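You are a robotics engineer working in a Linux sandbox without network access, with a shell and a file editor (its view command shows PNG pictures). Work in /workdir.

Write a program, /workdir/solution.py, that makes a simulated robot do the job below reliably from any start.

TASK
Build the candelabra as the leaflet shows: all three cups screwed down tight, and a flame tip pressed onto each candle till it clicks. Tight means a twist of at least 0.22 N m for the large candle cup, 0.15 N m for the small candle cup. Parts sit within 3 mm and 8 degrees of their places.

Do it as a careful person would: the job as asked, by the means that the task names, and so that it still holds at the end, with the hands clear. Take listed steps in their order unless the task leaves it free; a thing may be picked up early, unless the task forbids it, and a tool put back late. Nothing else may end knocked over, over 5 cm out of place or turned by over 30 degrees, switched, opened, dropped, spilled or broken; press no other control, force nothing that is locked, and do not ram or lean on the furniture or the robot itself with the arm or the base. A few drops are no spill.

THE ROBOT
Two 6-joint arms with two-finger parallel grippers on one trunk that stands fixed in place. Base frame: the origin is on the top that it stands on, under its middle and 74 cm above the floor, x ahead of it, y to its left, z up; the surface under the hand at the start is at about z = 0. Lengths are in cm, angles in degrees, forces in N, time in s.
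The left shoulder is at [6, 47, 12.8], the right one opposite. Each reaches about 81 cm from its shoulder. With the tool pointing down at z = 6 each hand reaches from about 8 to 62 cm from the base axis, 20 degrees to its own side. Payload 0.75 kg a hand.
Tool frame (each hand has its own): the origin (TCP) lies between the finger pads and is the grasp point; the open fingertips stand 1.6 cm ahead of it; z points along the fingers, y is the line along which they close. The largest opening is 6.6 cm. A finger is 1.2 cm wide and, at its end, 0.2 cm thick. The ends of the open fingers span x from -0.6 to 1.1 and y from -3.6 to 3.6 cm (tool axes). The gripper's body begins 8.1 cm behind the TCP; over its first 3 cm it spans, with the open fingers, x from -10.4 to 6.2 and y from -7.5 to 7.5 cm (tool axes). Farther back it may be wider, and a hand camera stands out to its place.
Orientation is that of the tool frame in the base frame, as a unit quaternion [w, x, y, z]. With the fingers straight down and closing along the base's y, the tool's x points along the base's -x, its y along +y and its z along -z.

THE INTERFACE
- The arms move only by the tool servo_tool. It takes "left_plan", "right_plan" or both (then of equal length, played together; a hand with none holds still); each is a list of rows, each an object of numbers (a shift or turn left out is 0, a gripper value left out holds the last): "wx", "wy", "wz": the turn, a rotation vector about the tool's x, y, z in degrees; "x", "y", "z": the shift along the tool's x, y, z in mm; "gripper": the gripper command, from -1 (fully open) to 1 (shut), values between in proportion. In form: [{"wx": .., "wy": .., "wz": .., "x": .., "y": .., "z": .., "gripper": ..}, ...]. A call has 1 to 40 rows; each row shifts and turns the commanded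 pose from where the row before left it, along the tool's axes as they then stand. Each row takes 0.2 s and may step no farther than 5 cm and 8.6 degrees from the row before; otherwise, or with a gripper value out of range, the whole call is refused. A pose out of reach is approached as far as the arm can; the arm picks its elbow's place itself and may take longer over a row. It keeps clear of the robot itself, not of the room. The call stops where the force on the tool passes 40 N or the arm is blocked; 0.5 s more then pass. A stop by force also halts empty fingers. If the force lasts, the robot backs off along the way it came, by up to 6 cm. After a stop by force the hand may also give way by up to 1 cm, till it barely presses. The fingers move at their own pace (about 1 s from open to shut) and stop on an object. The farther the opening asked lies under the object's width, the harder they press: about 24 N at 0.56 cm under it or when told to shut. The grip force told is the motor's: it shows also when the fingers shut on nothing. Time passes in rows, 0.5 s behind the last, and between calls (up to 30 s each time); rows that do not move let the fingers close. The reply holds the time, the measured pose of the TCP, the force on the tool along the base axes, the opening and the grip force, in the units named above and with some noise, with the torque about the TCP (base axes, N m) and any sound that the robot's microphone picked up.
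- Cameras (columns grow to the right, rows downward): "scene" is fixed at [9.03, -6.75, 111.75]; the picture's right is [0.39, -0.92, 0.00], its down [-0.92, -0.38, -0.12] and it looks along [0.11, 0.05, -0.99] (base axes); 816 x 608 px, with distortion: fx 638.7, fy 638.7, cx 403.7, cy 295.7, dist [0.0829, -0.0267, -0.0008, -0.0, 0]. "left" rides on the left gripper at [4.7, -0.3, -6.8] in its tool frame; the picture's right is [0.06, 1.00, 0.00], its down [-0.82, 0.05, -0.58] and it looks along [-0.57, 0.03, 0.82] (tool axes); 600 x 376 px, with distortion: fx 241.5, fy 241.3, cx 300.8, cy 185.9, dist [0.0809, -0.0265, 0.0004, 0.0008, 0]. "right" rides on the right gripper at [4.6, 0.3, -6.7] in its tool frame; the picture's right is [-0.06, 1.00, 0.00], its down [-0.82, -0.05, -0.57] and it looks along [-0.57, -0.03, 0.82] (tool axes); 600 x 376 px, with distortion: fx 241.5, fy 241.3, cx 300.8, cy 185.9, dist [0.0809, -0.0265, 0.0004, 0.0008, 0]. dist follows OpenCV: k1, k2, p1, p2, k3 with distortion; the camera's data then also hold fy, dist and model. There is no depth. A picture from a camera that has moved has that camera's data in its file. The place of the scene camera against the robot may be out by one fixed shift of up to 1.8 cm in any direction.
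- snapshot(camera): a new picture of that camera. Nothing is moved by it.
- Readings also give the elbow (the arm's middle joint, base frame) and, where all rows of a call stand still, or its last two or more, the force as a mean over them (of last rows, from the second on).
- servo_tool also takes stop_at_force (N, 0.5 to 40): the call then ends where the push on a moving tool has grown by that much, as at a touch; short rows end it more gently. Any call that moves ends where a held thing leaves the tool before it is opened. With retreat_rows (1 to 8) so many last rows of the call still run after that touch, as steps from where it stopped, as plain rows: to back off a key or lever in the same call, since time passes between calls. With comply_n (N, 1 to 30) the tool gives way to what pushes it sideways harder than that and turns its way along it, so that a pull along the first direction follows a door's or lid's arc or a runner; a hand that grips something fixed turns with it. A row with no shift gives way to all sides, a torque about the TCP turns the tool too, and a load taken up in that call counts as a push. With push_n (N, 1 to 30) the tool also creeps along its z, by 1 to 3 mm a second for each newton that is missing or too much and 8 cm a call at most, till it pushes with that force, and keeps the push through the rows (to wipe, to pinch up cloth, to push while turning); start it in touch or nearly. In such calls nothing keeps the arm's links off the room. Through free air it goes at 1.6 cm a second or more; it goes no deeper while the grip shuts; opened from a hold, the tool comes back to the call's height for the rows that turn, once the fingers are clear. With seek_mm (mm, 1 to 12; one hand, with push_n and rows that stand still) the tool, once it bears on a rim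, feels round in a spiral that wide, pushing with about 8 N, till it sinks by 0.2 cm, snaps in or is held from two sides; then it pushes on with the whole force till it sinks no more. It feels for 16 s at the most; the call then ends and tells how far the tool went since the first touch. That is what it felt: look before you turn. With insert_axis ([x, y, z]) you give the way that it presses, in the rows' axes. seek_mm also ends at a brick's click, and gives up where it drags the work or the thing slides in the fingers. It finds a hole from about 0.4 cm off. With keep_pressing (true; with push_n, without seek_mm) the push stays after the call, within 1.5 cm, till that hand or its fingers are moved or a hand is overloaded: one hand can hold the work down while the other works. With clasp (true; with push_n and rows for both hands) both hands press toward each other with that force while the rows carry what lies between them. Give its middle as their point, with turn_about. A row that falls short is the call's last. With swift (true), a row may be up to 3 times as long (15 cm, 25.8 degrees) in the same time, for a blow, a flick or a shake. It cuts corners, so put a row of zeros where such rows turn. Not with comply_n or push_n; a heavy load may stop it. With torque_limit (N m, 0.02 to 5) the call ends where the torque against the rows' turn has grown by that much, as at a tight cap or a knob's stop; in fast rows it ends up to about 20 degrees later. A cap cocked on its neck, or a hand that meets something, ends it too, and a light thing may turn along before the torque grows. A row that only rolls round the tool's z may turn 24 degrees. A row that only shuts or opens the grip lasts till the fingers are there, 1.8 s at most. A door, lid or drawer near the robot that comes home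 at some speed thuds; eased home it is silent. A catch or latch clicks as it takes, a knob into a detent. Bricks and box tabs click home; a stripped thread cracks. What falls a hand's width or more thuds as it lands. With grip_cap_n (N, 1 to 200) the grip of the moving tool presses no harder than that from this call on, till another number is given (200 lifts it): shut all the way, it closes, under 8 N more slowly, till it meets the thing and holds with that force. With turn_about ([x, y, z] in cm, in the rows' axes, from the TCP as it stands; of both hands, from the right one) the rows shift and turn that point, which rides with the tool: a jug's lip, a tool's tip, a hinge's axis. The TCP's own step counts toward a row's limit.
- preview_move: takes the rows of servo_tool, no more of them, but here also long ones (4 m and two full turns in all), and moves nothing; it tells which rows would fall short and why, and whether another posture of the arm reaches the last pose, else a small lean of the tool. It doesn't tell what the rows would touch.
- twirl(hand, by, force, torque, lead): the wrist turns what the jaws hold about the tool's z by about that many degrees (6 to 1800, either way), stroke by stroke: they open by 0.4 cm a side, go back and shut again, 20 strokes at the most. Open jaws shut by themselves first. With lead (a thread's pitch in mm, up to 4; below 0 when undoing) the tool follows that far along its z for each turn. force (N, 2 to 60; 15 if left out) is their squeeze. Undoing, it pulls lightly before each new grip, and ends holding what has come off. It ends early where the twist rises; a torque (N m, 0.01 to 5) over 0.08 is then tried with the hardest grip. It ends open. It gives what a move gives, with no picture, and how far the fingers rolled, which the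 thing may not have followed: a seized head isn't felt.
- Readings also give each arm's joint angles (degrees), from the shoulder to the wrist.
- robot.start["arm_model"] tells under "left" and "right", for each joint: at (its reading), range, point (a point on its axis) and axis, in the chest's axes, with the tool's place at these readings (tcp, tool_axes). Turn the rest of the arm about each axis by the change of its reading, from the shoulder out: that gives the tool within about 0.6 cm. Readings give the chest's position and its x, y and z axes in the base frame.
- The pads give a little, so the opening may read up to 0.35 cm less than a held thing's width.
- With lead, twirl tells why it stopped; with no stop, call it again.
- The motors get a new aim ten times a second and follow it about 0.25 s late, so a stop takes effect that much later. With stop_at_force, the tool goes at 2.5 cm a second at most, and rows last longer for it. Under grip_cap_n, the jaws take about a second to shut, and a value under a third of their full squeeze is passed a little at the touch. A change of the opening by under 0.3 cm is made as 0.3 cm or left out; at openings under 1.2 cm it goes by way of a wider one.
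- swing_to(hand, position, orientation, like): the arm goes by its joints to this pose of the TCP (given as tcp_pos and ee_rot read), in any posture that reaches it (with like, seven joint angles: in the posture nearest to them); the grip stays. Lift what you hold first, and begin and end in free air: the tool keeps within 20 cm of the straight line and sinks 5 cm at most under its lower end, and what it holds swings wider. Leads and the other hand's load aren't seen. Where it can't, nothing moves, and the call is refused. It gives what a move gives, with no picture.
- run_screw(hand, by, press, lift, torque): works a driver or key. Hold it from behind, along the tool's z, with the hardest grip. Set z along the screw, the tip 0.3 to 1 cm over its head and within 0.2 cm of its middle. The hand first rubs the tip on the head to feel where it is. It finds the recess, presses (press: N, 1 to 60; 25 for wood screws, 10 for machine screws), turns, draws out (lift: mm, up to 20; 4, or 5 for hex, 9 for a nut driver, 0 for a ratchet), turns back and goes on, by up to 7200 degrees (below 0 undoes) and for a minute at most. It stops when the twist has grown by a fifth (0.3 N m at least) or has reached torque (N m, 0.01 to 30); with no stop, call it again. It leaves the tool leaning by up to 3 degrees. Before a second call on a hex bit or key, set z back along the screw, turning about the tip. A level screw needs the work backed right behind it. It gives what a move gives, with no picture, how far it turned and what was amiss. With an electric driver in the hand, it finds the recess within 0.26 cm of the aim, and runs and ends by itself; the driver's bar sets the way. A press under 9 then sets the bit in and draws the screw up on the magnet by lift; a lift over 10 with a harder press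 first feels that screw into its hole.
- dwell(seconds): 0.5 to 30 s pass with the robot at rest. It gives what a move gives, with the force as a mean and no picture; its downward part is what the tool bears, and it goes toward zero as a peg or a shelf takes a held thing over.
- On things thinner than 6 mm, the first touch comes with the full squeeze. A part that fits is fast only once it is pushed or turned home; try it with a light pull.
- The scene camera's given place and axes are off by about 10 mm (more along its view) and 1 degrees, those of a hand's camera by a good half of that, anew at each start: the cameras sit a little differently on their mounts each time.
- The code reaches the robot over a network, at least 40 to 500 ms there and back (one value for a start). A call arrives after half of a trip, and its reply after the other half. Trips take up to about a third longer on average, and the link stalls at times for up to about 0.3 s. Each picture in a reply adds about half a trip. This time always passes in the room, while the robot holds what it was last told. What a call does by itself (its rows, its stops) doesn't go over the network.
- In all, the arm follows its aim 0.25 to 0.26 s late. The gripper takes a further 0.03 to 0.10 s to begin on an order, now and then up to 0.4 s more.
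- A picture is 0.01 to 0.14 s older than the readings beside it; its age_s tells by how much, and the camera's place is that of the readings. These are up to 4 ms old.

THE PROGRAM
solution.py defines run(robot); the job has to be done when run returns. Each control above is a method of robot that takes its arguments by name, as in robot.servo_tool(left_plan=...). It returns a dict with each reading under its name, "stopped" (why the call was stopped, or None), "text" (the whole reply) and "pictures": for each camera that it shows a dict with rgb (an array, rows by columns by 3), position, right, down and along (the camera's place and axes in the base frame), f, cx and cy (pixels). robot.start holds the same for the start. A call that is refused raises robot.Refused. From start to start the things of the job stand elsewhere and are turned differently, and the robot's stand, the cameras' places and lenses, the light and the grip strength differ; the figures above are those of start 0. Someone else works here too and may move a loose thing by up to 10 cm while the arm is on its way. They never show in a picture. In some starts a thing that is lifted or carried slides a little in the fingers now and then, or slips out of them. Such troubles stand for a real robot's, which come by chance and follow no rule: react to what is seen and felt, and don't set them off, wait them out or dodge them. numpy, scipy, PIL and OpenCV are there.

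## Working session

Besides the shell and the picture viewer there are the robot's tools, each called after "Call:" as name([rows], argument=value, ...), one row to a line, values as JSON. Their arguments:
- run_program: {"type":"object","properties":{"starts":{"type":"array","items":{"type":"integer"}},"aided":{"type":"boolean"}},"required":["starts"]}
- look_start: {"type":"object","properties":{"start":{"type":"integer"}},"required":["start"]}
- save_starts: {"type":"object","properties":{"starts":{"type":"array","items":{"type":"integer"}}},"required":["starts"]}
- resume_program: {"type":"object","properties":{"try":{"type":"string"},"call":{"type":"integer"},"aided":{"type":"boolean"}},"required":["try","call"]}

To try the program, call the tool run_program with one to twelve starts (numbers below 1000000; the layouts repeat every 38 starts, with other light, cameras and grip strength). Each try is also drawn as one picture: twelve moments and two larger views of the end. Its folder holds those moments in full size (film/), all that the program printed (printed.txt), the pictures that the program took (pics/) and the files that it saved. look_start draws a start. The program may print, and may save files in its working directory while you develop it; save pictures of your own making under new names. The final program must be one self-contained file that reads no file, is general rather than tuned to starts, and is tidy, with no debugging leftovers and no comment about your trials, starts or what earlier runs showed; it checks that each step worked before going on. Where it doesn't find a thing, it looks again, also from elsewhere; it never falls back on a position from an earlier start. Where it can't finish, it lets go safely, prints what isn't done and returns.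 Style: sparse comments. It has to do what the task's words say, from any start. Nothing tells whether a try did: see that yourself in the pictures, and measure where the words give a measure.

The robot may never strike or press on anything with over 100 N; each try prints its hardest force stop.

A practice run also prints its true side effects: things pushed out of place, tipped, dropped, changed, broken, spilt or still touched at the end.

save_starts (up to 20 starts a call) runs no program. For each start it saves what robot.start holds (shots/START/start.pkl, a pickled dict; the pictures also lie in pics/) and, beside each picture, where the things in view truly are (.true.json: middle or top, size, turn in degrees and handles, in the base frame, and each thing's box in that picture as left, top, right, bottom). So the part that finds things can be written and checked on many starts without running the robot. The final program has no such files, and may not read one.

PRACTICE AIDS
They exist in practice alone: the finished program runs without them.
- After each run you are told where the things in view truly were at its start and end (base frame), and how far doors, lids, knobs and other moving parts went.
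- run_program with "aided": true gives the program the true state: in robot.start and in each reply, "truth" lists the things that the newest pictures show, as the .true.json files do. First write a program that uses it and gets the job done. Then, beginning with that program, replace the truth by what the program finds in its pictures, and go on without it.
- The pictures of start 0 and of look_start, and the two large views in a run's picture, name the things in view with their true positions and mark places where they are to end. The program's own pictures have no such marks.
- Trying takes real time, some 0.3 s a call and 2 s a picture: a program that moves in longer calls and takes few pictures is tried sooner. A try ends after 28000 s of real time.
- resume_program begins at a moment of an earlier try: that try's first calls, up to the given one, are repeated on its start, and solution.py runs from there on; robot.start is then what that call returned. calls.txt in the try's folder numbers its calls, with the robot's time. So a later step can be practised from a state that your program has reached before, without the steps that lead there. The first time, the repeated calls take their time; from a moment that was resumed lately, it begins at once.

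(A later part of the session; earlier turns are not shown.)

```bash
cd /workdir; cat src/d_vision.py
```

```text
# ---------------------------------------------------------------- fitting shapes to pictures

FINE = 4


class Var:
    """An uncertain link in a chain of poses: its value, and the spread about where it began."""

    def __init__(self, T=np.eye(4), shift_spread=0.0, turn_spread=0.0):
        self.T = self.prior = T
        self.spread = np.r_[np.ones(3) * shift_spread, np.ones(3) * turn_spread]


@contextlib.contextmanager
def spreads(links, factor):
    """Lets these links be that much looser for a while."""
    before = [var.spread for var in links]
    for var in links:
        var.spread = var.spread * factor
    yield
    for var, spread in zip(links, before):
        var.spread = spread


def resolve(chain):
    T, links = np.eye(4), []
    for link in chain:
        T = T @ (link.T if isinstance(link, Var) else link)
        if isinstance(link, Var) and link.spread.any():
            links.append((link, T))
    return T, links


class Body:
    """Shapes, each at its offset, at the end of a chain of poses. With a margin it only hides others."""

    def __init__(self, shapes, chain, margin=None):
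        self.shapes, self.chain, self.margin = shapes, chain, margin

    @property
    def pose(self):
        return resolve(self.chain)[0]


class Sight:
    """A picture, the chain that leads to its camera, and the bodies to look for in it."""

    def __init__(self, picture, chain, bodies=()):
        self.chain, self.bodies, self.rgb = chain, list(bodies), picture['rgb']
        self.focal = np.array([picture['f'], picture.get('fy', picture['f'])])
        self.centre = np.array([picture['cx'], picture['cy']])
        self.lens = np.array(picture.get('dist', np.zeros(5)), float)
        self.size = np.array(self.rgb.shape[1::-1])
        self.smooth = cv2.GaussianBlur(self.rgb.astype(np.float32), (0, 0), 0.6)

    @property
    def pose(self):
        return resolve(self.chain)[0]

    def project(self, points, camera=None):
        Q = apply(inv(self.pose if camera is None else camera), points)
        x, y = np.moveaxis(Q[..., :2] / np.maximum(Q[..., 2:], 1e-3), -1, 0)
        r2 = np.minimum(x * x + y * y, 2.6)
        k1, k2, p1, p2, k3 = self.lens
        k = 1 + r2 * (k1 + r2 * (k2 + r2 * k3))
        return np.stack([x * k + 2 * p1 * x * y + p2 * (r2 + 2 * x * x),
                         y * k + p1 * (r2 + 2 * y * y) + 2 * p2 * x * y], -1) * self.focal + self.centre

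    def rays(self, pixels):
        pixels = np.asarray(pixels, float)
        K = np.array([[self.focal[0], 0, self.centre[0]], [0, self.focal[1], self.centre[1]], Z])
        flat = cv2.undistortPointsIter(pixels.reshape(-1, 1, 2), K, self.lens, None, None, (3, 20, 1e-7))
        return unit(np.insert(flat.reshape(pixels.shape), 2, 1, -1)) @ self.pose[:3, :3].T

    def on_plane(self, pixels, height):
        eye, rays = self.pose[:3, 3], self.rays(pixels)
        return eye + rays * (height - eye[2]) / np.minimum(rays[..., 2:], -0.02)

    def inside(self, pixels, border=3):
        return ((pixels > border) & (pixels < self.size - 1 - border)).all(-1)

    def sees(self, points):
        camera = self.pose
        seen = self.inside(self.project(points, camera)) & (unit(points - camera[:3, 3]) @ camera[:3, 2] > 0.4)
        seen[seen] = ~self.hidden(points[seen], [body for body in self.bodies if body.margin is not None])
        return seen

    def showing(self, bodies):
        view = copy.copy(self)
        view.bodies = self.bodies + list(bodies)
        return view

    def hidden(self, points, bodies):
        eye = self.pose[:3, 3]
        out = np.zeros(len(points), bool)
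        for body in bodies:
            T = body.pose
            for shape, offset in body.shapes:
                back = inv(T @ offset)
                extra = () if body.margin is None or not isinstance(shape, Hull) else (body.margin,)
                out[~out] = shape.hides(apply(back, points[~out]), apply(back, eye), *extra)
        return out

    def outline(self, body, others=None, spacing=2.5):
        """The body's edges that can be seen, in its own frame, each followed by its tone."""
        T, camera = body.pose, self.pose
        rows = []
        for shape, offset in body.shapes:
            eye = apply(inv(T @ offset), camera[:3, 3])
            E = shape.edges(eye, spacing * norm(eye - shape.cloud.mean(0)) / self.focal[0])
            rows.append(np.column_stack([apply(offset, E[:, :3]), E[:, 3:6] @ offset[:3, :3].T,
                                         E[:, 6:9] @ offset[:3, :3].T, E[:, 9], np.tile(shape.tone, (len(E), 1))]))
        E = np.vstack(rows)
        P = apply(T, E[:, :3])
        keep = self.inside(self.project(P, camera)) & ((P - camera[:3, 3]) @ camera[:3, 2] > 1)
        keep[keep] = ~self.hidden(P[keep], self.bodies if others is None else [body, *others])
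        return E[keep]

    def trace(self, T, E):
        """Places, pixels, outward normals in the picture, and pixels gained per cm, of edges at pose T."""
        P = apply(T, E[:, :3])
        pixels = self.project(P[:, None] + np.vstack([np.zeros(3), np.eye(3) * 0.01]))
        slope = (pixels[:, 1:] - pixels[:, :1]) * 100
        tangent, outward = (np.einsum('ni,nij->nj', E[:, k:k + 3] @ T[:3, :3].T, slope) for k in (3, 6))
        normal = unit(tangent[:, ::-1] * [1, -1])
        normal *= np.where((normal * outward).sum(1) < 0, -1, 1)[:, None]
        return P, pixels[:, 0], normal, np.einsum('nij,nj->ni', slope, normal)

    def measure(self, pixels, normal, reach, tones):
        """Offset to the nearest clear edge along each normal, and how far to trust it.

        A wide search takes only edges with the right tone on their inner side.
        """
        t = np.arange(-reach - 1, reach + 1.01, 0.5)
        colour = sample(self.smooth, pixels[:, None] + normal[:, None] * t[:, None], cv2.INTER_CUBIC)
        step, t = norm((colour[:, 2:] - colour[:, :-2]) * [0.7, 0.8, 1.3], axis=2), t[1:-1]
        if reach > FINE:
            level = np.einsum('ntc,nc->nt', np.log(colour.clip(0) + 8), tones)
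            step = np.where(tones.any(1, keepdims=True), (level[:, :-2] - level[:, 2:]).clip(0), step / 2)
        peak = np.zeros_like(step)
        peak[:, 1:-1] = (step[:, 1:-1] >= step[:, 2:]) & (step[:, 1:-1] > step[:, :-2])
        i = np.arange(len(step))
        j = (peak * np.minimum(step, 30) * np.exp(-(t / reach) ** 2)).argmax(1).clip(1, len(t) - 2)
        a, b, c = step[i, j - 1], step[i, j], step[i, j + 1]
        offset = t[j] + 0.25 * (a - c) / np.minimum(a - 2 * b + c, -1e-6) * peak[i, j]
        return offset, ((b - 3) / 10).clip(0, 1) * peak[i, j]


def sample(image, pixels, mode=cv2.INTER_LINEAR):
    pixels = pixels.astype(np.float32)
    return cv2.remap(image, pixels[..., 0], pixels[..., 1], mode, borderMode=cv2.BORDER_REPLICATE)


class Fit:
    """Moves every free link until the bodies' edges lie on the edges in the sights."""

    def __init__(self, sights, reaches=(6, 4, 3, 2, 1.5, 1.5)):
        self.pairs = [(s, b) for s in sights for b in s.bodies if b.margin is None]
        self.columns = {}
        for sight, body in self.pairs:
            for var, _ in resolve(sight.chain)[1] + resolve(body.chain)[1]:
                self.columns.setdefault(var, 6 * len(self.columns))
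        self.size = 6 * len(self.columns)
        spread = np.concatenate([var.spread for var in self.columns])
        self.stiffness = np.maximum(spread, 1e-5) ** -2.0
        for k, reach in enumerate(reaches):
            if k % 3 == 0:
                self.edges = [s.outline(b) for s, b in self.pairs]
            self.improve(reach)

    def lever(self, chain, points, gains):
        J = np.zeros((len(points), self.size))
        for var, T in resolve(chain)[1]:
            k = self.columns.get(var)
            if k is not None:
                J[:, k:k + 3] += gains @ T[:3, :3]
                J[:, k + 3:k + 6] += np.radians(np.cross(points - T[:3, 3], gains) @ T[:3, :3])
        return J

    def improve(self, reach):
        blocks = []
        for (sight, body), E in zip(self.pairs, self.edges):
            if len(E):
                P, pixels, normal, gains = sight.trace(body.pose, E)
                offset, trust = sight.measure(pixels, normal, reach, E[:, 10:])
                worth = np.maximum(E[:, 9], 0.4 * (reach <= FINE))
                J = self.lever(body.chain, P, gains) - self.lever(sight.chain, P, gains)
                used = np.flatnonzero(J.any(0))
                blocks.append((sight, body, J[:, used], used, offset, trust * worth, worth))
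        pull = -np.concatenate([twist(inv(var.prior) @ var.T) for var in self.columns]) * self.stiffness
        step = np.zeros(self.size)
        for k in range(4):
            H, g = np.diag(self.stiffness), pull.copy()
            for _, _, J, used, offset, trust, _ in blocks:
                weight = trust / (1 + ((offset - J @ step[used]) / (0.3 * reach)) ** 2) ** (1 if k else 0.5)
                weight = weight / (0.6 * reach) ** 2
                H[np.ix_(used, used)] += J.T @ (J * weight[:, None])
                g[used] += J.T @ (weight * offset)
            step = np.linalg.solve(H, g)
        for var, k in self.columns.items():
            var.T = var.T @ motion(step[k:k + 6])
        self.information = H
        self.hits = [(s, b, (trust * (abs(offset - J @ step[used]) < 0.7)).sum(), most.sum())
                     for s, b, J, used, offset, trust, most in blocks]

    def score(self, body=None, sight=None):
        """The share of the expected edges that were found."""
        rows = [(h, n) for s, b, h, n in self.hits if body in (None, b) and sight in (None, s)]
        return sum(h for h, _ in rows) / (sum(n for _, n in rows) + 5)

    def doubt(self, chain, other, point):
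        """Standard deviations along x, y and z of a point on one chain against another chain."""
        P = np.tile(point, (3, 1))
        J = self.lever(chain, P, np.eye(3)) - self.lever(other, P, np.eye(3))
        return np.sqrt(np.diag(J @ np.linalg.solve(self.information, J.T)))
```

```bash
cd /workdir; cat src/e_arm.py src/f_plan.py
```

```text
# ---------------------------------------------------------------- the arms

AXES = (Z, Y, Y, Z, Y, Z)
LINKS = [shift(v) for v in (0, 0, (6, 0, 30), (0, 0, 30), 0, 0)]
HAND = shift((0, 0, 20))
LIMITS = np.array([[-175, -104, 2, -175, -105, -175], [175, 70, 178, 175, 126, 175]])
FRICTION = np.array([0.35, 0.8, 0.6, 0.4, 0.3, 0.6])
SWAYS = 1.8 * unit(corners(*[range(-2, 3)] * 3))


class Trouble(Exception):
    """A step did not work out."""


def forward(q, count=6):
    T = np.eye(4)
    for link, axis, angle in zip(LINKS[:count], AXES, q):
        T = T @ link @ turn(axis * angle)
    return T @ HAND if count == 6 else T


def backward(T):
    """Joint angles, with the wrist bent either way, for a tool pose seen from the shoulder."""
    wrist, upper = T[:3, 3] - 20 * T[:3, 2], np.hypot(6, 30)
    bend = (wrist @ wrist - upper ** 2 - 900) / (60 * upper)
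    if abs(bend) > 1:
        return []
    bend, lean = np.arccos(bend), np.arctan2(6, 30)
    rise = np.arctan2(np.hypot(*wrist[:2]), wrist[2]) - np.arctan2(30 * np.sin(bend), upper + 30 * np.cos(bend))
    q = np.array([bearing(wrist), np.degrees(rise - lean), np.degrees(bend + lean)])
    M = forward(q, 3)[:3, :3].T @ T[:3, :3]
    a, b, c = bearing(M[:2, 2]), between(M[:, 2], Z), bearing((-M[2, 0], M[2, 1]))
    return [np.r_[q, a, b, c], np.r_[q, wrap(a + 180), -b, wrap(c + 180)]]


def nearest(options, q):
    return min(options, key=lambda other: abs(other - q).sum(), default=None)


def sag(q):
    """How far the motors' aim has to lead the joints against the arm's weight."""
    return np.array([0, -0.025 * np.hypot(*forward(q, 4)[:2, 3]), -0.55, 0, 0, 0])


class Link:
    """The line to the robot, with its latest readings."""

    def __init__(self, robot):
        self.robot, self.readings, self.clicks = robot, robot.start, 0

    def call(self, name, **arguments):
        try:
            reply = getattr(self.robot, name)(**arguments)
        except self.robot.Refused as refusal:
            raise Trouble(f'{name} was refused: {refusal}') from refusal
        if 'left_tcp_pos' in reply:
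            self.readings = reply
        self.clicks += 'click' in str(reply.get('sound', ''))
        return reply


class Arm:
    """One arm. 'Read' poses are the robot's own; all others are corrected by the calibration."""

    def __init__(self, link, name, side):
        self.link, self.name, self.side = link, name, side
        self.shoulder = shift((6, 47 * side, 12.8))
        self.base = Var(self.shoulder, (0.5, 0.3, 0.1), 0.5)
        self.offsets = [Var(np.eye(4), 0, 2 * axis) for axis in AXES]
        self.mount = Var(inv(self.read) @ told_pose(link.readings['pictures'][name]), 0.6, 0.3)
        self.correction = np.zeros(6)
        self.held = self.hold = self.table = self.last_sight = None
        self.forget_aim()

    @property
    def read(self):
        w, x, y, z = self.link.readings[self.name + '_ee_rot']
        T = shift(self.link.readings[self.name + '_tcp_pos'])
        T[:3, :3] = Rotation.from_quat([x, y, z, w]).as_matrix()
        return T

    @property
    def joints(self):
        mirror = -self.side
        return np.delete(self.link.readings[self.name + '_joint angles'], 2) * [mirror, 1, 1, mirror, 1, mirror]

    @property
    def opening(self):
        return self.link.readings[self.name + '_gripper_width']

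    @property
    def torque(self):
        return self.link.readings[self.name + '_wrist_torque'][2]

    @property
    def pose(self):
        return resolve(self.chain())[0]

    def chain(self):
        q, links = self.joints, [self.base]
        for link, axis, angle, offset in zip(LINKS, AXES, q, self.offsets):
            links += [link @ turn(axis * angle), offset]
        return links + [HAND @ inv(self.shoulder @ forward(q)) @ self.read]

    def calibration(self):
        return [self.base, self.mount, *self.offsets]

    def adopt_calibration(self):
        self.correction = np.array([twist(offset.T)[3:] @ axis for offset, axis in zip(self.offsets, AXES)])

    def frame(self, q, count=6):
        return self.base.T @ forward(q + self.correction, count)

    def solutions(self, T, margin=4):
        options = [q - self.correction for q in backward(inv(self.base.T) @ T)]
        return [q for q in options if (q > LIMITS[0] + margin).all() and (q < LIMITS[1] - margin).all() and q[2] > 20]

    def forget_aim(self):
        self.aim = self.shoulder @ forward(self.joints + sag(self.joints))

    def play(self, aims, **options):
        """Sends the motors' aim through these read poses. False if the robot stopped short."""
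        for k in range(0, len(aims), 40):
            chunk = aims[k:k + 40]
            steps = [twist(inv(A) @ B) * [10, 10, 10, 1, 1, 1] for A, B in zip([self.aim] + chunk, chunk)]
            plan = [dict(zip(('x', 'y', 'z', 'wx', 'wy', 'wz'), map(float, step))) for step in steps]
            if self.link.call('servo_tool', **{self.name + '_plan': plan}, **options)['stopped']:
                self.forget_aim()
                return False
            self.aim = chunk[-1]
        return True

    def travel(self, goal):
        """Moves the joints straight to goal. False if they came to rest elsewhere."""
        q, lead = self.joints + sag(self.joints), goal + sag(goal)
        if q[4] * goal[4] < 0:
            self.swing(lead)
            return abs(self.joints - goal).max() < 8
        tracked = nearest(backward(inv(self.shoulder) @ self.aim), q)
        if tracked is not None and abs(tracked - q).max() < 5:
            q = q + np.clip(tracked - q, -FRICTION, FRICTION)
        self.aim = self.shoulder @ forward(q)
        dense = [forward(q + (lead - q) * t) for t in np.linspace(0, 1, 9)]
        pace = max(max(norm(d[:3]) / 4, norm(d[3:]) / 7.5) for d in (twist(inv(A) @ B) for A, B in zip(dense, dense[1:])))
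        count = int(max(8 * pace, abs(lead - q).max() / 10)) + 1
        shares = np.r_[0.35, np.arange(1, count), count - 0.35, count, count] / count
        if not self.play([self.shoulder @ forward(q + (lead - q) * t) for t in shares]):
            raise Trouble('the arm met something on its way')
        note('travel', self, goal)
        return abs(self.joints - goal).max() < 8

    def swing(self, q):
        T = self.shoulder @ forward(q)
        like = np.insert(q * [-self.side, 1, 1, -self.side, 1, -self.side], 2, 0)
        orientation = np.roll(Rotation.from_matrix(T[:3, :3]).as_quat(), 1)
        self.link.call('swing_to', hand=self.name, position=T[:3, 3].tolist(), orientation=orientation.tolist(), like=like.tolist())
        self.aim = T
        note('travel', self, q, 1)

    def push(self, shift_by, turn_by=np.zeros(3), pace=2.0, **options):
        """Shifts and turns the aim by so much, in base axes."""
        q = self.joints
        back = (self.shoulder @ forward(q) @ inv(self.frame(q)))[:3, :3]
        goal = placed(turn(back @ turn_by) @ self.aim, self.aim[:3, 3] + back @ shift_by)
        count = int(max(norm(shift_by) / pace, norm(turn_by) / 7)) + 1
        return self.play([blend(self.aim, goal, (k + 1) / count) for k in range(count)], **options)

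    def error(self, goal, point=np.zeros(3)):
        """The shift that a point in tool axes still has to make, and the tool's turn, in base axes."""
        now = self.pose
        return apply(goal, point) - apply(now, point), twist(goal @ inv(now))[3:]

    def slide(self, goal, within=0.3, pace=2.0):
        """Goes straight to a pose nearby."""
        for _ in range(4):
            gap, angle = self.error(goal)
            if norm(gap) > 12 or norm(angle) > 30:
                raise Trouble('the hand is not where it should be')
            if norm(gap) < within and norm(angle) < 1:
                return
            if not self.push(gap, angle, pace):
                raise Trouble('the hand met something')

    def sway(self, goal, way, point):
        """A turn per cm of approach that keeps every joint moving, so that none sticks and lags."""
        centre = shift(apply(goal, point))
        moves = [np.eye(4), shift(-way)] + [centre @ turn(axis) @ inv(centre) for axis in (X, Y, Z)]
        postures = [nearest(self.solutions(M @ goal, -20), self.joints) for M in moves]
        if any(q is None for q in postures):
            return np.zeros(3)
        rates = np.array(postures[1:]) - postures[0]
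        return SWAYS[abs(rates[0] + SWAYS @ rates[1:])[:, :5].min(1).argmax()]

    def creep(self, goal, way, distances, point=np.zeros(3), free=0.0, give=0.3, sway=np.zeros(3), leak=0.0):
        """Closes in on goal along a way, in steps that keep a point of the tool on its line.

        Nearer than free, it stops where the tool falls behind by give. Returns the distance left.
        """
        due = self.error(goal, point)[0] @ way
        for count, distance in enumerate(distances):
            gap, angle = self.error(goal, point)
            left, gain = gap @ way, 0.8 if count < 3 else 0.55
            if due <= free and left - due > give:
                return left
            ahead = due - distance + (left - due) * (gain if due > free else leak)
            angle = 0.5 * gain * (angle + sway * due) + sway * (distance - due)
            swing = np.cross(np.radians(angle), self.pose[:3, :3] @ point)
            if not self.push(gain * (gap - left * way) + ahead * way - swing, angle, 0.5):
                raise Trouble('the hand met something')
            note('creep', self, goal, point, way, distance)
            due = distance
        return self.error(goal, point)[0] @ way

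    def press(self, way, force, rows=2, **options):
        """Lets the robot push along a way with this force."""
        axis = (way @ self.pose[:3, :3]).tolist()
        reply = self.link.call('servo_tool', **{self.name + '_plan': [{}] * rows}, push_n=force, insert_axis=axis, **options)
        self.forget_aim()
        return reply

    def roll(self, angle, pace, sink=0.0, **options):
        """Turns the last joint alone, by pace a row."""
        shares = np.linspace(0, 1, int(abs(angle) / pace) + 2)[1:]
        return self.play([self.aim @ turn(Z * angle * t) @ shift(Z * sink * t) for t in shares], **options)

    def grip(self, opening, force=200):
        if abs(opening - self.opening) < 0.1:
            return
        plan = [{'gripper': float(np.clip(1 - 2 * opening / WIDEST, -1, 1))}]
        self.link.call('servo_tool', **{self.name + '_plan': plan}, grip_cap_n=force)

    def look(self):
        """A new picture, and the chain to the hand as it stood then."""
        picture = self.link.call('snapshot', camera=self.name)['pictures'][self.name]
        hand = self.chain() + [Var(np.eye(4), 0.08, 0.15)]
        sight = Sight(picture, hand + [self.mount], [Body(fingers(self.opening), hand, 0.06)])
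        sight.arm, sight.hand, self.last_sight = self, hand, sight
        return sight

    def body(self, hand=None):
        return Body(fingers(self.opening) + HOUSING, hand or self.chain(), 0.15)

    def load(self):
        return apply(self.hold, CLOUDS[self.held.kind]) if self.held else None

    def cloud(self):
        forearm = np.vstack([ring(4, z, 2.5) for z in np.arange(-4, 33, 2.5)])
        points = np.vstack([apply(T, hull.cloud) for hull, T in self.body().shapes])
        if self.held:
            points = np.vstack([points, self.load()])
        return thinned(np.vstack([apply(self.pose, points), apply(self.frame(self.joints, 3), forearm)]), 0.8)


def told_pose(picture):
    u, _, v = np.linalg.svd(np.column_stack([picture['right'], picture['down'], picture['along']]))
    T = shift(picture['position'])
    T[:3, :3] = u @ v
    return T
# ---------------------------------------------------------------- keeping clear of things

def box_distance(points, boxes):
    beyond = np.maximum(boxes[:, :, 0] - points[:, None], points[:, None] - boxes[:, :, 1])
    return (norm(beyond.clip(0), axis=2) + beyond.max(2).clip(None, 0)).min(initial=99)


class Space:
    """Tells how much room an arm has among some points, and finds ways through them."""

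    def __init__(self, arm, points, opening=None, load=None):
        self.arm, self.points, self.load = arm, points, load
        self.tall = points[points[:, 2] > 8]
        self.fingers = fingers(arm.opening if opening is None else opening)
        self.extremes = np.vstack([apply(T, hull.points) for hull, T in self.fingers + HOUSING])
        if load is not None:
            self.fingers = self.fingers + [(Hull(load[ConvexHull(load).vertices][::3]), np.eye(4))]
            self.extremes = np.vstack([self.extremes, self.fingers[-1][0].points])

    def gaps(self, T):
        """Room round the fingers with their load, and round the gripper's housing."""
        centre = apply(T, -9 * Z)
        near = apply(inv(T), self.points[(abs(self.points - centre) < 20).all(1)])
        front = near[(abs(near) < 10).all(1)]
        heights = apply(T, self.extremes)[:, 2]
        low = self.extremes[:, 2] > -3
        return (min(heights[low].min(), *(hull.distance(front - F[:3, 3]).min(initial=99) for hull, F in self.fingers)),
                min(heights[~low].min(), box_distance(near, BOXES)))

    def forearm_gap(self, q):
        T = self.arm.frame(q, 3)
        return min(box_distance(apply(inv(T), self.tall), FOREARM), apply(T, 30 * Z)[2] - 4)

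    def room(self, q):
        return min(*self.gaps(self.arm.frame(q)), self.forearm_gap(q))

    def open_between(self, a, b, margin, ends):
        """Whether a straight move has the margin; round the ends it may be as tight as they are."""
        sweep = abs(b - a) @ [1.0, 1.0, 0.9, 0.3, 0.4, 0.2] + 1e-6
        t = 0
        while True:
            q = a + (b - a) * min(t, 1)
            need = min(margin, *(tight - 0.2 + 0.05 * norm(q - end) for end, tight in ends))
            spare = self.room(q) - need
            if spare < 0 or t >= 1:
                return spare >= 0
            t += np.clip(spare, 1.0, 4.0) / sweep

    def route(self, goal):
        """Joint positions that lead to goal, with as wide a margin as can be had."""
        for margin in (2.0, 1.2, 0.6):
            path = self.search(self.arm.joints, goal, margin)
            if path:
                return path
        raise Trouble(f'the {self.arm.name} arm finds no free way')

    def search(self, start, goal, margin):
        ends = [(q, self.room(q)) for q in (start, goal)]

        def leg(a, b):
            stops = [a, *wrist_crossing(a, b), b]
            return stops[1:] if all(self.open_between(p, q, margin, ends) for p, q in zip(stops, stops[1:])) else None

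        direct = leg(start, goal)
        if direct:
            return direct
        dice = np.random.default_rng(0)
        trees = [[(start, [start])], [(goal, [goal])]]
        for attempt in range(400):
            grown, other = trees[attempt % 2], trees[1 - attempt % 2]
            q, trail = grown[dice.integers(len(grown)) if attempt > 20 else 0]
            if dice.random() < 0.25:
                T = shift(dice.uniform(0, 14) * Z) @ self.arm.frame(q) @ shift(-dice.uniform(0, 8) * Z)
                new = nearest(self.arm.solutions(T), q)
                if new is None:
                    continue
            else:
                new = q + (other[0][0] - q) * dice.uniform(0, 0.6) + dice.normal(size=6) * [12, 8, 8, 10, 10, 10]
                new = new - np.array([0, 22, 4, 0, 0, 0]) * dice.random()
                new = np.clip(new, LIMITS[0] + [0, 0, 25, 5, 5, 5], LIMITS[1] - 8)
            if abs(new[4]) < 12 or self.room(new) < margin or not leg(q, new):
                continue
            grown.append((new, trail + [new]))
            for q, rest in sorted(other, key=lambda node: norm(node[0] - new))[:3]:
                if leg(new, q):
                    stops = (trail + [new] + rest[::-1])[::-1 if attempt % 2 else 1]
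                    path, i = [], 0
                    while i < len(stops) - 1:
                        j = next((j for j in range(len(stops) - 1, i + 1, -1) if leg(stops[i], stops[j])), i + 1)
                        path, i = path + wrist_crossing(stops[i], stops[j]) + [stops[j]], j
                    return path
        return None


def wrist_crossing(a, b):
    """Two stops that take the wrist through straight by its middle joint alone."""
    if a[4] * b[4] >= 0:
        return []
    middle = a + (b - a) * a[4] / (a[4] - b[4])
    return [np.r_[middle[:4], np.sign(q[4]) * 9, middle[5]] for q in (a, b)]


def strain(q):
    """How ill a posture suits fine work: stretched, wrist near straight, or near a joint's end."""
    spare = np.minimum(q - LIMITS[0], LIMITS[1] - q)
    return (max(0, 60 - q[2]) / 20) ** 2 + (max(0, 28 - abs(q[4])) / 8) ** 2 + ((20 - spare).clip(0) ** 2).sum() / 200
```

```bash
cd /workdir; cat src/g_find.py src/h_bench.py
```

```text
# ---------------------------------------------------------------- finding the parts

RACK = 2.1
COMPASS = ring(1, 0, np.pi / 8)[:, :2]
CENTRES = {kind: (cloud.min(0) + cloud.max(0)) / 2 for kind, cloud in CLOUDS.items()}
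SKINS = {kind: thinned(np.vstack([apply(T, shape.cloud) for shape, T in shapes if shape.tone == BRASS]), 0.6)
         for kind, shapes in SHAPES.items() if kind not in ('foot', 'candle')}


class Part:
    def __init__(self, kind, pose):
        self.kind = kind
        self.lay(pose)

    def lay(self, pose, spread=1.5):
        """The part lies loose; one that stands on the table or a rack can only shift and spin."""
        centre = apply(pose, CENTRES[self.kind])
        low = apply(pose, CLOUDS[self.kind])[:, 2].min()
        steady = abs(pose[2, 2]) > 0.9999 and self.kind != 'arm'
        rise, lean = (0.02 if abs(low) < 0.01 else 0.15, 0.2) if steady else (0.4, 20)
        self.chain = [Var(shift(centre), (spread, spread, rise), (lean, lean, 30)), shift(-centre) @ pose]

    def mount(self, host, offset, play, lean, spin):
        self.chain = host.chain + [Var(offset, play, (lean, lean, spin))]

    def ground(self):
        """Sets a part that is nearly on the table right down on it."""
        low = self.cloud()[:, 2].min()
        self.lay(shift(-low * Z * (low < 0.6)) @ self.pose)

    @property
    def pose(self):
        return resolve(self.chain)[0]

    @property
    def centre(self):
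        return apply(self.pose, CENTRES[self.kind])

    def cloud(self):
        return apply(self.pose, CLOUDS[self.kind])

    def body(self, margin=None):
        return Body(SHAPES[self.kind], self.chain, margin)


class Spot:
    """A patch of a picture that may be a part."""

    def __init__(self, sight, pixels, height, clipped):
        self.sight, self.pixels, self.clipped = sight, pixels, clipped
        self.middle = (pixels.min(0) + pixels.max(0)) / 2
        self.place = sight.on_plane(self.middle, height)
        ray = self.place - sight.pose[:3, 3]
        self.far, self.steep = norm(ray), -unit(ray)[2]
        self.scale = ray @ sight.pose[:3, 2] / sight.focal[0]
        self.area = len(pixels) * self.scale ** 3 * sight.focal[0] / self.far
        self.worth = self.steep / self.far * (0.3 if clipped else 1) * min(self.area, 6) ** 0.5

    def usable(self):
        return self.steep > 0.45 and self.far < 55 and -6 < self.place[0] < 70 and -66 < self.place[1] < 56


def table_colour(sights):
    samples, grid = [], corners(range(6, 50, 2), range(-50, 42, 2), [0])
    for sight in sights:
        seen = grid[sight.sees(grid)]
        samples += list(sample(sight.smooth, sight.project(seen)[None])[0]) if len(seen) else []
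    return np.median(np.log(np.array(samples) + 4), 0)


def tints(sight):
    """How much brighter, redder and bluer than the table each pixel is."""
    red, green, blue = np.moveaxis(np.log(sight.smooth + 4) - sight.arm.table, 2, 0)
    return green, red - green, blue - green


def covered(sight, bodies, grow):
    mask, camera = np.zeros(sight.rgb.shape[:2], np.uint8), sight.pose
    for body in bodies:
        T = body.pose
        for shape, offset in body.shapes:
            points = apply(T @ offset, shape.cloud)
            points = points[unit(points - camera[:3, 3]) @ camera[:3, 2] > 0.3]
            if len(points) > 2:
                cv2.fillConvexPoly(mask, cv2.convexHull(sight.project(points, camera).round().astype(np.int32)), 1)
    return cv2.dilate(mask, np.ones((2 * grow + 1,) * 2, np.uint8)) > 0


def patches(mask, bridge=1):
    labels = ndimage.label(cv2.dilate(mask.astype(np.uint8), np.ones((bridge, bridge))), np.ones((3, 3)))[0] * mask
    return [np.argwhere(labels[box] == k + 1)[:, ::-1] + [box[1].start, box[0].start]
            for k, box in enumerate(ndimage.find_objects(labels))]


def brass_mask(sight):
    bright, red, blue = tints(sight)
    yellow = (bright > -1.5) & (red < 0.12 - 0.45 * blue)
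    glint = (bright - cv2.morphologyEx(bright, cv2.MORPH_OPEN, np.ones((17, 17))) > 0.15) & (bright > 0.1)
    fringe = (yellow & (blue < -0.16) & (bright > -0.2)) | (glint & (red < -0.06))
    mask = ndimage.binary_dilation(yellow & (blue < -0.27), iterations=6, mask=fringe)
    return ndimage.binary_fill_holes(cv2.morphologyEx(mask.astype(np.uint8), cv2.MORPH_CLOSE, np.ones((3, 3))))


def brass_spots(sight, known=()):
    blocked = covered(sight, [b for b in sight.bodies if b.margin is not None] + [p.body() for p in known], 2)
    mask = brass_mask(sight) & ~blocked
    blocked[[0, -1]] = blocked[:, [0, -1]] = True
    sight.astray = ndimage.distance_transform_edt(~(mask | blocked)).astype(np.float32)
    beside = ndimage.binary_dilation(blocked)
    spots = [Spot(sight, P, 2.0, beside[P[:, 1], P[:, 0]].any()) for P in patches(mask, 3) if len(P) > 25]
    return [spot for spot in spots if spot.usable() and 0.9 < spot.area < 160]


def wick_spots(sight, known=()):
    """Small black dots on ivory, as the pin on a candle's top."""
    bright, _, blue = tints(sight)
    around = cv2.morphologyEx(bright, cv2.MORPH_CLOSE, np.ones((15, 15)))
    blocked = covered(sight, [b for b in sight.bodies if b.margin is not None] + [p.body() for p in known], 1)
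    spots = []
    for P in patches((around - bright > 0.45) & ~blocked):
        if 3 < len(P) < 250:
            spot = Spot(sight, P, 6.5, False)
            if spot.usable() and 0.12 < spot.area < 0.7 and (around - bright)[P[:, 1], P[:, 0]].max() > 0.8:
                rim = sight.project(ring(0.75, -0.4, 0.3) + spot.place)[None]
                if np.percentile(sample(blue, rim), 30) > -0.02 and np.percentile(sample(bright, rim), 20) > -0.45:
                    spots.append(spot)
    return spots


def grouped(spots, radius):
    """Spots from different sights that lie on one thing, the best first."""
    groups = []
    for spot in sorted(spots, key=lambda s: -s.worth):
        home = next((g for g in groups if norm(g[0].place - spot.place) < radius), None)
        if home is None:
            groups.append([spot])
        elif all(other.sight is not spot.sight for other in home):
            home.append(spot)
    return groups


def attitudes(kind, fallen):
    if kind != 'arm':
        return [turn(X * 180)] + [turn(Z * a) @ turn(X * 90) for a in range(0, 360, 20)] if fallen else [np.eye(4)]
    return [turn(Z * a) @ turn(Y * pitch) @ turn(X * roll) for a in range(0, 360, 30)
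            for pitch in (-30, 0, 30) for roll in range(0, 360, 45)]


def mismatch(kind, poses, spots):
    """How far, in cm, a part at each pose is off the brass, and the spots are off the part."""
    points = np.einsum('nij,mj->nmi', poses[:, :3, :3], SKINS[kind]) + poses[:, None, :3, 3]
    misses = []
    for spot in spots:
        pixels = spot.sight.project(points)
        slip = (spot.middle - (pixels.min(1) + pixels.max(1)) / 2).clip(-2.5, 2.5) * (not spot.clipped)
        pixels += slip[:, None]
        short = ((spot.pixels @ COMPASS.T).max(0) - (pixels @ COMPASS.T).max(1)) * spot.scale
        astray = sample(spot.sight.astray, pixels).mean(1) * spot.scale
        extent = abs(short.clip(0 if spot.clipped else -0.7, 0.7)).mean(1)
        misses.append(np.minimum(extent * (0.4 if kind == 'arm' else 1) + 3 * astray, 0.9) + 0.3 * astray
                      + 0.1 * norm(slip, axis=1) * spot.scale)
    return np.mean(misses, 0)


def guesses(kind, spots, fallen):
    """The poses of a part that best match the spots, each after its mismatch."""
    poses = np.array(attitudes(kind, fallen) * 2)
    points = np.einsum('nij,mj->nmi', poses[:, :3, :3], SKINS[kind])
    middle = (points.min(1) + points.max(1)) / 2
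    floor = np.repeat([0, 1.0 if kind == 'arm' else RACK], len(poses) // 2)
    height = floor + middle[:, 2] - points[..., 2].min(1)
    eye, ray = spots[0].sight.pose[:3, 3], spots[0].sight.rays(spots[0].middle)
    poses[:, :3, 3] = eye + ray * ((height - eye[2]) / ray[2])[:, None] - middle
    dice, free = np.random.default_rng(0), kind == 'arm'
    poses = poses[mismatch(kind, poses, spots).argsort()[:24 if free else 3]]
    for spread in (0.8, 0.7, 0.6, 0.5, 0.4, 0.3, 0.25, 0.2, 0.15) if free else (0.4, 0.2):
        jitter = dice.normal(size=(23, 6)) * spread * [1, 1, free, 17 * free, 17 * free, 17 * free]
        nudges = np.array([np.eye(4)] + [motion(v) for v in jitter])
        pivots = np.array([shift(apply(T, CENTRES[kind])) for T in poses])[:, None]
        tries = pivots @ nudges @ np.linalg.inv(pivots) @ poses[:, None]
        misses = mismatch(kind, tries.reshape(-1, 4, 4), spots).reshape(len(poses), -1)
        poses = tries[np.arange(len(poses)), misses.argmin(1)]
    return list(zip(misses.min(1), poses))


def settle(part, sights, reaches=(7, 5, 4, 3, 2, 1.5, 1.5), others=()):
    """Fits one part in some sights and tells how well it matches."""
    if not sights:
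        return 0
    body = part.body()
    views = [sight.showing([body] + [other.body(0) for other in others]) for sight in sights]
    if part.kind == 'hub' and abs(part.pose[2, 2]) > 0.9:
        part.chain[-1] = part.chain[-1] @ turn(Z * socket_bearing(part.pose, sights))
    return Fit(views, reaches).score()


def socket_bearing(pose, sights):
    angles = np.arange(-90, 90, 4)
    holes = np.array([apply(pose @ turn(Z * a), corners((-SOCKET, SOCKET), (-0.2, 0.2), [2.75])) for a in angles])
    return angles[sum(np.log(sample(s.smooth, s.project(holes)) + 4).sum((1, 2)) for s in sights).argmin()]


def candidates(sights, kinds, known, fallen=False):
    """Parts that could be the unexplained things in the sights, each after its score."""
    found = []
    if 'candle' in kinds:
        for group in grouped([spot for sight in sights for spot in wick_spots(sight, known)], 1.5):
            part = Part('candle', shift(group[0].place * [1, 1, 0]))
            found.append((settle(part, best_views(sights, part.centre)), part))
    kinds = sorted(set(kinds) & set(SKINS))
    for group in grouped([spot for sight in sights for spot in brass_spots(sight, known)] if kinds else [], 3.2):
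        options = [sorted(((miss, kind, T) for miss, T in guesses(kind, group[:4], fallen)), key=first)[:3] for kind in kinds]
        for miss, kind, T in itertools.chain(*sorted(options, key=lambda best: best[0][0])[:5]):
            if miss < 0.8:
                part = Part(kind, T)
                found.append((settle(part, best_views(sights, part.centre)) - 0.25 * miss, part))
    return found


def identify(sights, wanted, known, least=0.5):
    """Finds as many of the kinds wanted as the sights show, taking them off the list."""
    parts = []
    for fallen in (False, False, True):
        for score, part in sorted(candidates(sights, wanted, known + parts, fallen) if wanted else [], key=first)[::-1]:
            if score > least and part.kind in wanted and all(norm(part.centre - p.centre) > 2.2 for p in known + parts):
                wanted.remove(part.kind)
                parts.append(part)
    return parts


def best_views(sights, point, count=4):
    views = [s for s in sights if s.sees(point + corners((-1, 1), (-1, 1), [0])).all()]
    return sorted(views, key=lambda s: norm(s.pose[:3, 3] - point))[:count]


def finger_sight(arm, sights):
    """The open fingers against a background blended from many sights."""
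    view = copy.copy(sights[0])
    view.smooth = np.percentile([sight.smooth for sight in sights], 70, axis=0).astype(np.float32)
    view.chain = [arm.mount]
    view.bodies = [Body(fingers(WIDEST, FINGERS[:1]), []), Body(fingers(WIDEST, FINGERS[1:]), [], 0.05)]
    return view


def bundle(sights, parts, extra, reaches):
    views = []
    for sight in sights:
        near = [part.body() for part in parts if norm(part.centre - sight.pose[:3, 3]) < 55]
        views.append(sight.showing(near))
    return Fit(views + extra, reaches)
# ---------------------------------------------------------------- the bench: what is where

# Where the left hand looks from: x, y, z, heading, tilt. The right hand mirrors it.
SURVEY = [(33, 29, 26, 105, 0), (28, 30, 26, 90, 0), (39, 34, 22, 45, 30), (44, 21, 28, 0, 0), (22, 20, 26, -45, 40),
          (30, 24, 26, -75, 0), (33, 11, 26, -90, 0), (38, 20, 26, -105, 35), (33, 42, 22, -135, 0),
          (42, 54, 22, -120, 0), (28, 21, 26, 165, 15)]
REST = (27, 45, 24, -30, 0)


def pillar(x, y, radius, low, high):
    return np.vstack([ring(radius, z, 1.5) for z in np.arange(low, high, 1.5)]) + [x, y, 0]


STAND = np.vstack([pillar(0, 0, 4.8, 0.5, 12), pillar(0, 0, 3, 12, 65)]
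                  + [pillar(6, y, radius, 1, high) for y in (47, -47) for radius, high in ((11, 2), (7.5, 22))])
UNSEEN = np.vstack([corners(range(8, 48, 2), range(-22, 22, 2), [20]), corners(range(53, 70, 2), range(-40, 40, 2), [10, 18, 26])])


def station(arm, x, y, z, heading, tilt):
    return max(arm.solutions(placed(pointing(heading * arm.side, tilt), (x, y * arm.side, z))), key=lambda q: q[4])


KIT = ['vase', 'bead', 'hub', 'upper column', 'large pan', 'large cup'] + ['arm', 'small pan', 'small cup'] * 2 \
    + ['candle', 'flame'] * 3
GRID_SHAPE = 80, 134
GRID = corners(*map(range, GRID_SHAPE), [0]) - [6, 70, 0]


def calibrate(arms, sights):
    """Finds the foot and the parts, and with them how the arms and cameras truly stand."""
    grips = []
    for arm in arms:
        own = [sight for sight in sights if sight.arm is arm]
        arm.table = table_colour(own)
        grips.append(finger_sight(arm, own))
        if Fit(grips[-1:], (60, 50, 40, 30, 20, 15, 10, 8, 6, 5, 4, 3, 2, 2)).score() < 0.5:
            raise Trouble(f'the {arm.name} camera does not show its fingers')
    large = [spot for sight in sights for spot in brass_spots(sight) if spot.area > 55 and spot.place[0] < 52]
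    spots = max(grouped(large, 9), key=len, default=[])
    if len(spots) < 2:
        raise Trouble('the foot is not to be seen')
    foot = Part('foot', shift(np.median([spot.place for spot in spots], 0) * [1, 1, 0]))
    plate = Body(SHAPES['foot'][:1], foot.chain)
    Fit([spot.sight.showing([plate]) for spot in spots] + grips, (35, 30, 25, 20, 15, 10, 8, 6, 4))
    bundle(sights, [foot], grips, (8, 6, 5, 4, 3, 2))
    links = [var for arm in arms for var in arm.calibration()]
    slack = [sight.hand[-1] for sight in sights]
    with spreads(links, 0), spreads(slack, 3):
        parts = [foot] + identify(sights, list(KIT), [foot])
    bundle(sights, parts, grips, (6, 5, 4, 3, 2, 1.5))
    for var in links:
        var.spread = np.zeros(6)
    for arm in arms:
        arm.adopt_calibration()
    return parts


def clutter(sights, parts):
    """How high anything but the parts may stand on each cell of the grid."""
    votes = np.zeros((2, 2, len(GRID)))
    for sight in sights:
        bright, red, blue = tints(sight)
        bare = (blue > -0.2) & (blue < 0.09) & (abs(red) < 0.15) & (bright > -0.6)
        rack = (bright < -0.3) & (bright > -1.8) & (red > 0) & (blue > -0.3) & (blue < 0.45)
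        blocked = covered(sight, [body for body in sight.bodies if body.margin is not None] + [p.body() for p in parts], 2)
        for tally, mask, height in zip(votes, (bare, rack), (0, RACK)):
            rays = GRID + Z * height - sight.pose[:3, 3]
            pixels = sight.project(GRID + Z * height)
            seen = np.flatnonzero(sight.inside(pixels) & (unit(rays) @ sight.pose[:3, 2] > 0.4) & (unit(rays)[:, 2] < -0.4))
            column, row = pixels[seen].round().astype(int).T
            tally[0, seen] += mask[row, column] & ~blocked[row, column]
            tally[1, seen] += ~blocked[row, column]
    (bare, looks), (rack, rack_looks) = votes.reshape(2, 2, *GRID_SHAPE)
    rack = ndimage.binary_opening(rack > 0.6 * rack_looks, np.ones((2, 2)))
    rack = ndimage.binary_closing(rack, np.ones((7, 7)))
    beneath = (cKDTree(np.vstack([p.cloud()[:, :2] for p in parts])).query(GRID[:, :2])[0] < 2).reshape(GRID_SHAPE)
    unknown = (bare <= 0.3 * looks) & ~rack & ~beneath
    bulk = ndimage.binary_closing(ndimage.binary_opening(unknown, np.ones((3, 3))), np.ones((3, 3)))
    slope = np.where((GRID[:, 0] > 46) & (abs(GRID[:, 1]) < 45), 2.5, 0.8)
    return np.maximum(slope * ndimage.distance_transform_edt(bulk).ravel(), RACK * (rack | unknown).ravel())


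class Bench:
    """The two arms among the parts."""

    def __init__(self, robot):
        self.link = Link(robot)
        self.arms = [Arm(self.link, 'left', 1), Arm(self.link, 'right', -1)]
        self.parts, self.fixed = [], np.vstack([STAND, UNSEEN])

    def other(self, arm):
        return self.arms[arm is self.arms[0]]

    def obstacles(self, *skip):
        held = [arm.held for arm in self.arms]
        return np.vstack([self.fixed] + [part.cloud() for part in self.parts if part not in skip and part not in held])

    def go(self, arm, q):
        points = np.vstack([self.obstacles(), self.other(arm).cloud()])
        space = Space(arm, points, load=arm.load())
        if not any(all(arm.travel(stop) for stop in space.route(q)) for _ in range(3)):
            raise Trouble(f'the {arm.name} arm does not follow its way')

    def rest(self, arm):
        q = station(arm, *REST)
        if abs(arm.joints - q).max() > 5:
            self.go(arm, q)

    def look(self, arm):
        sight = arm.look()
        sight.bodies.append(self.other(arm).body())
        return sight

    def tour(self):
        sights = []
        self.rest(self.arms[1])
        for arm in self.arms:
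            for view in SURVEY:
                self.go(arm, station(arm, *view))
                sights.append(self.look(arm))
            self.rest(arm)
        return sights

    def survey(self):
        for arm in self.arms:
            arm.travel(arm.joints - [0, 9, 0, 0, 0, 0])
        sights = self.tour()
        self.parts = calibrate(self.arms, sights)
        self.heights = clutter(sights, self.parts)
        self.fixed = np.vstack([STAND, (GRID + Z * self.heights[:, None])[self.heights > 0]])
```

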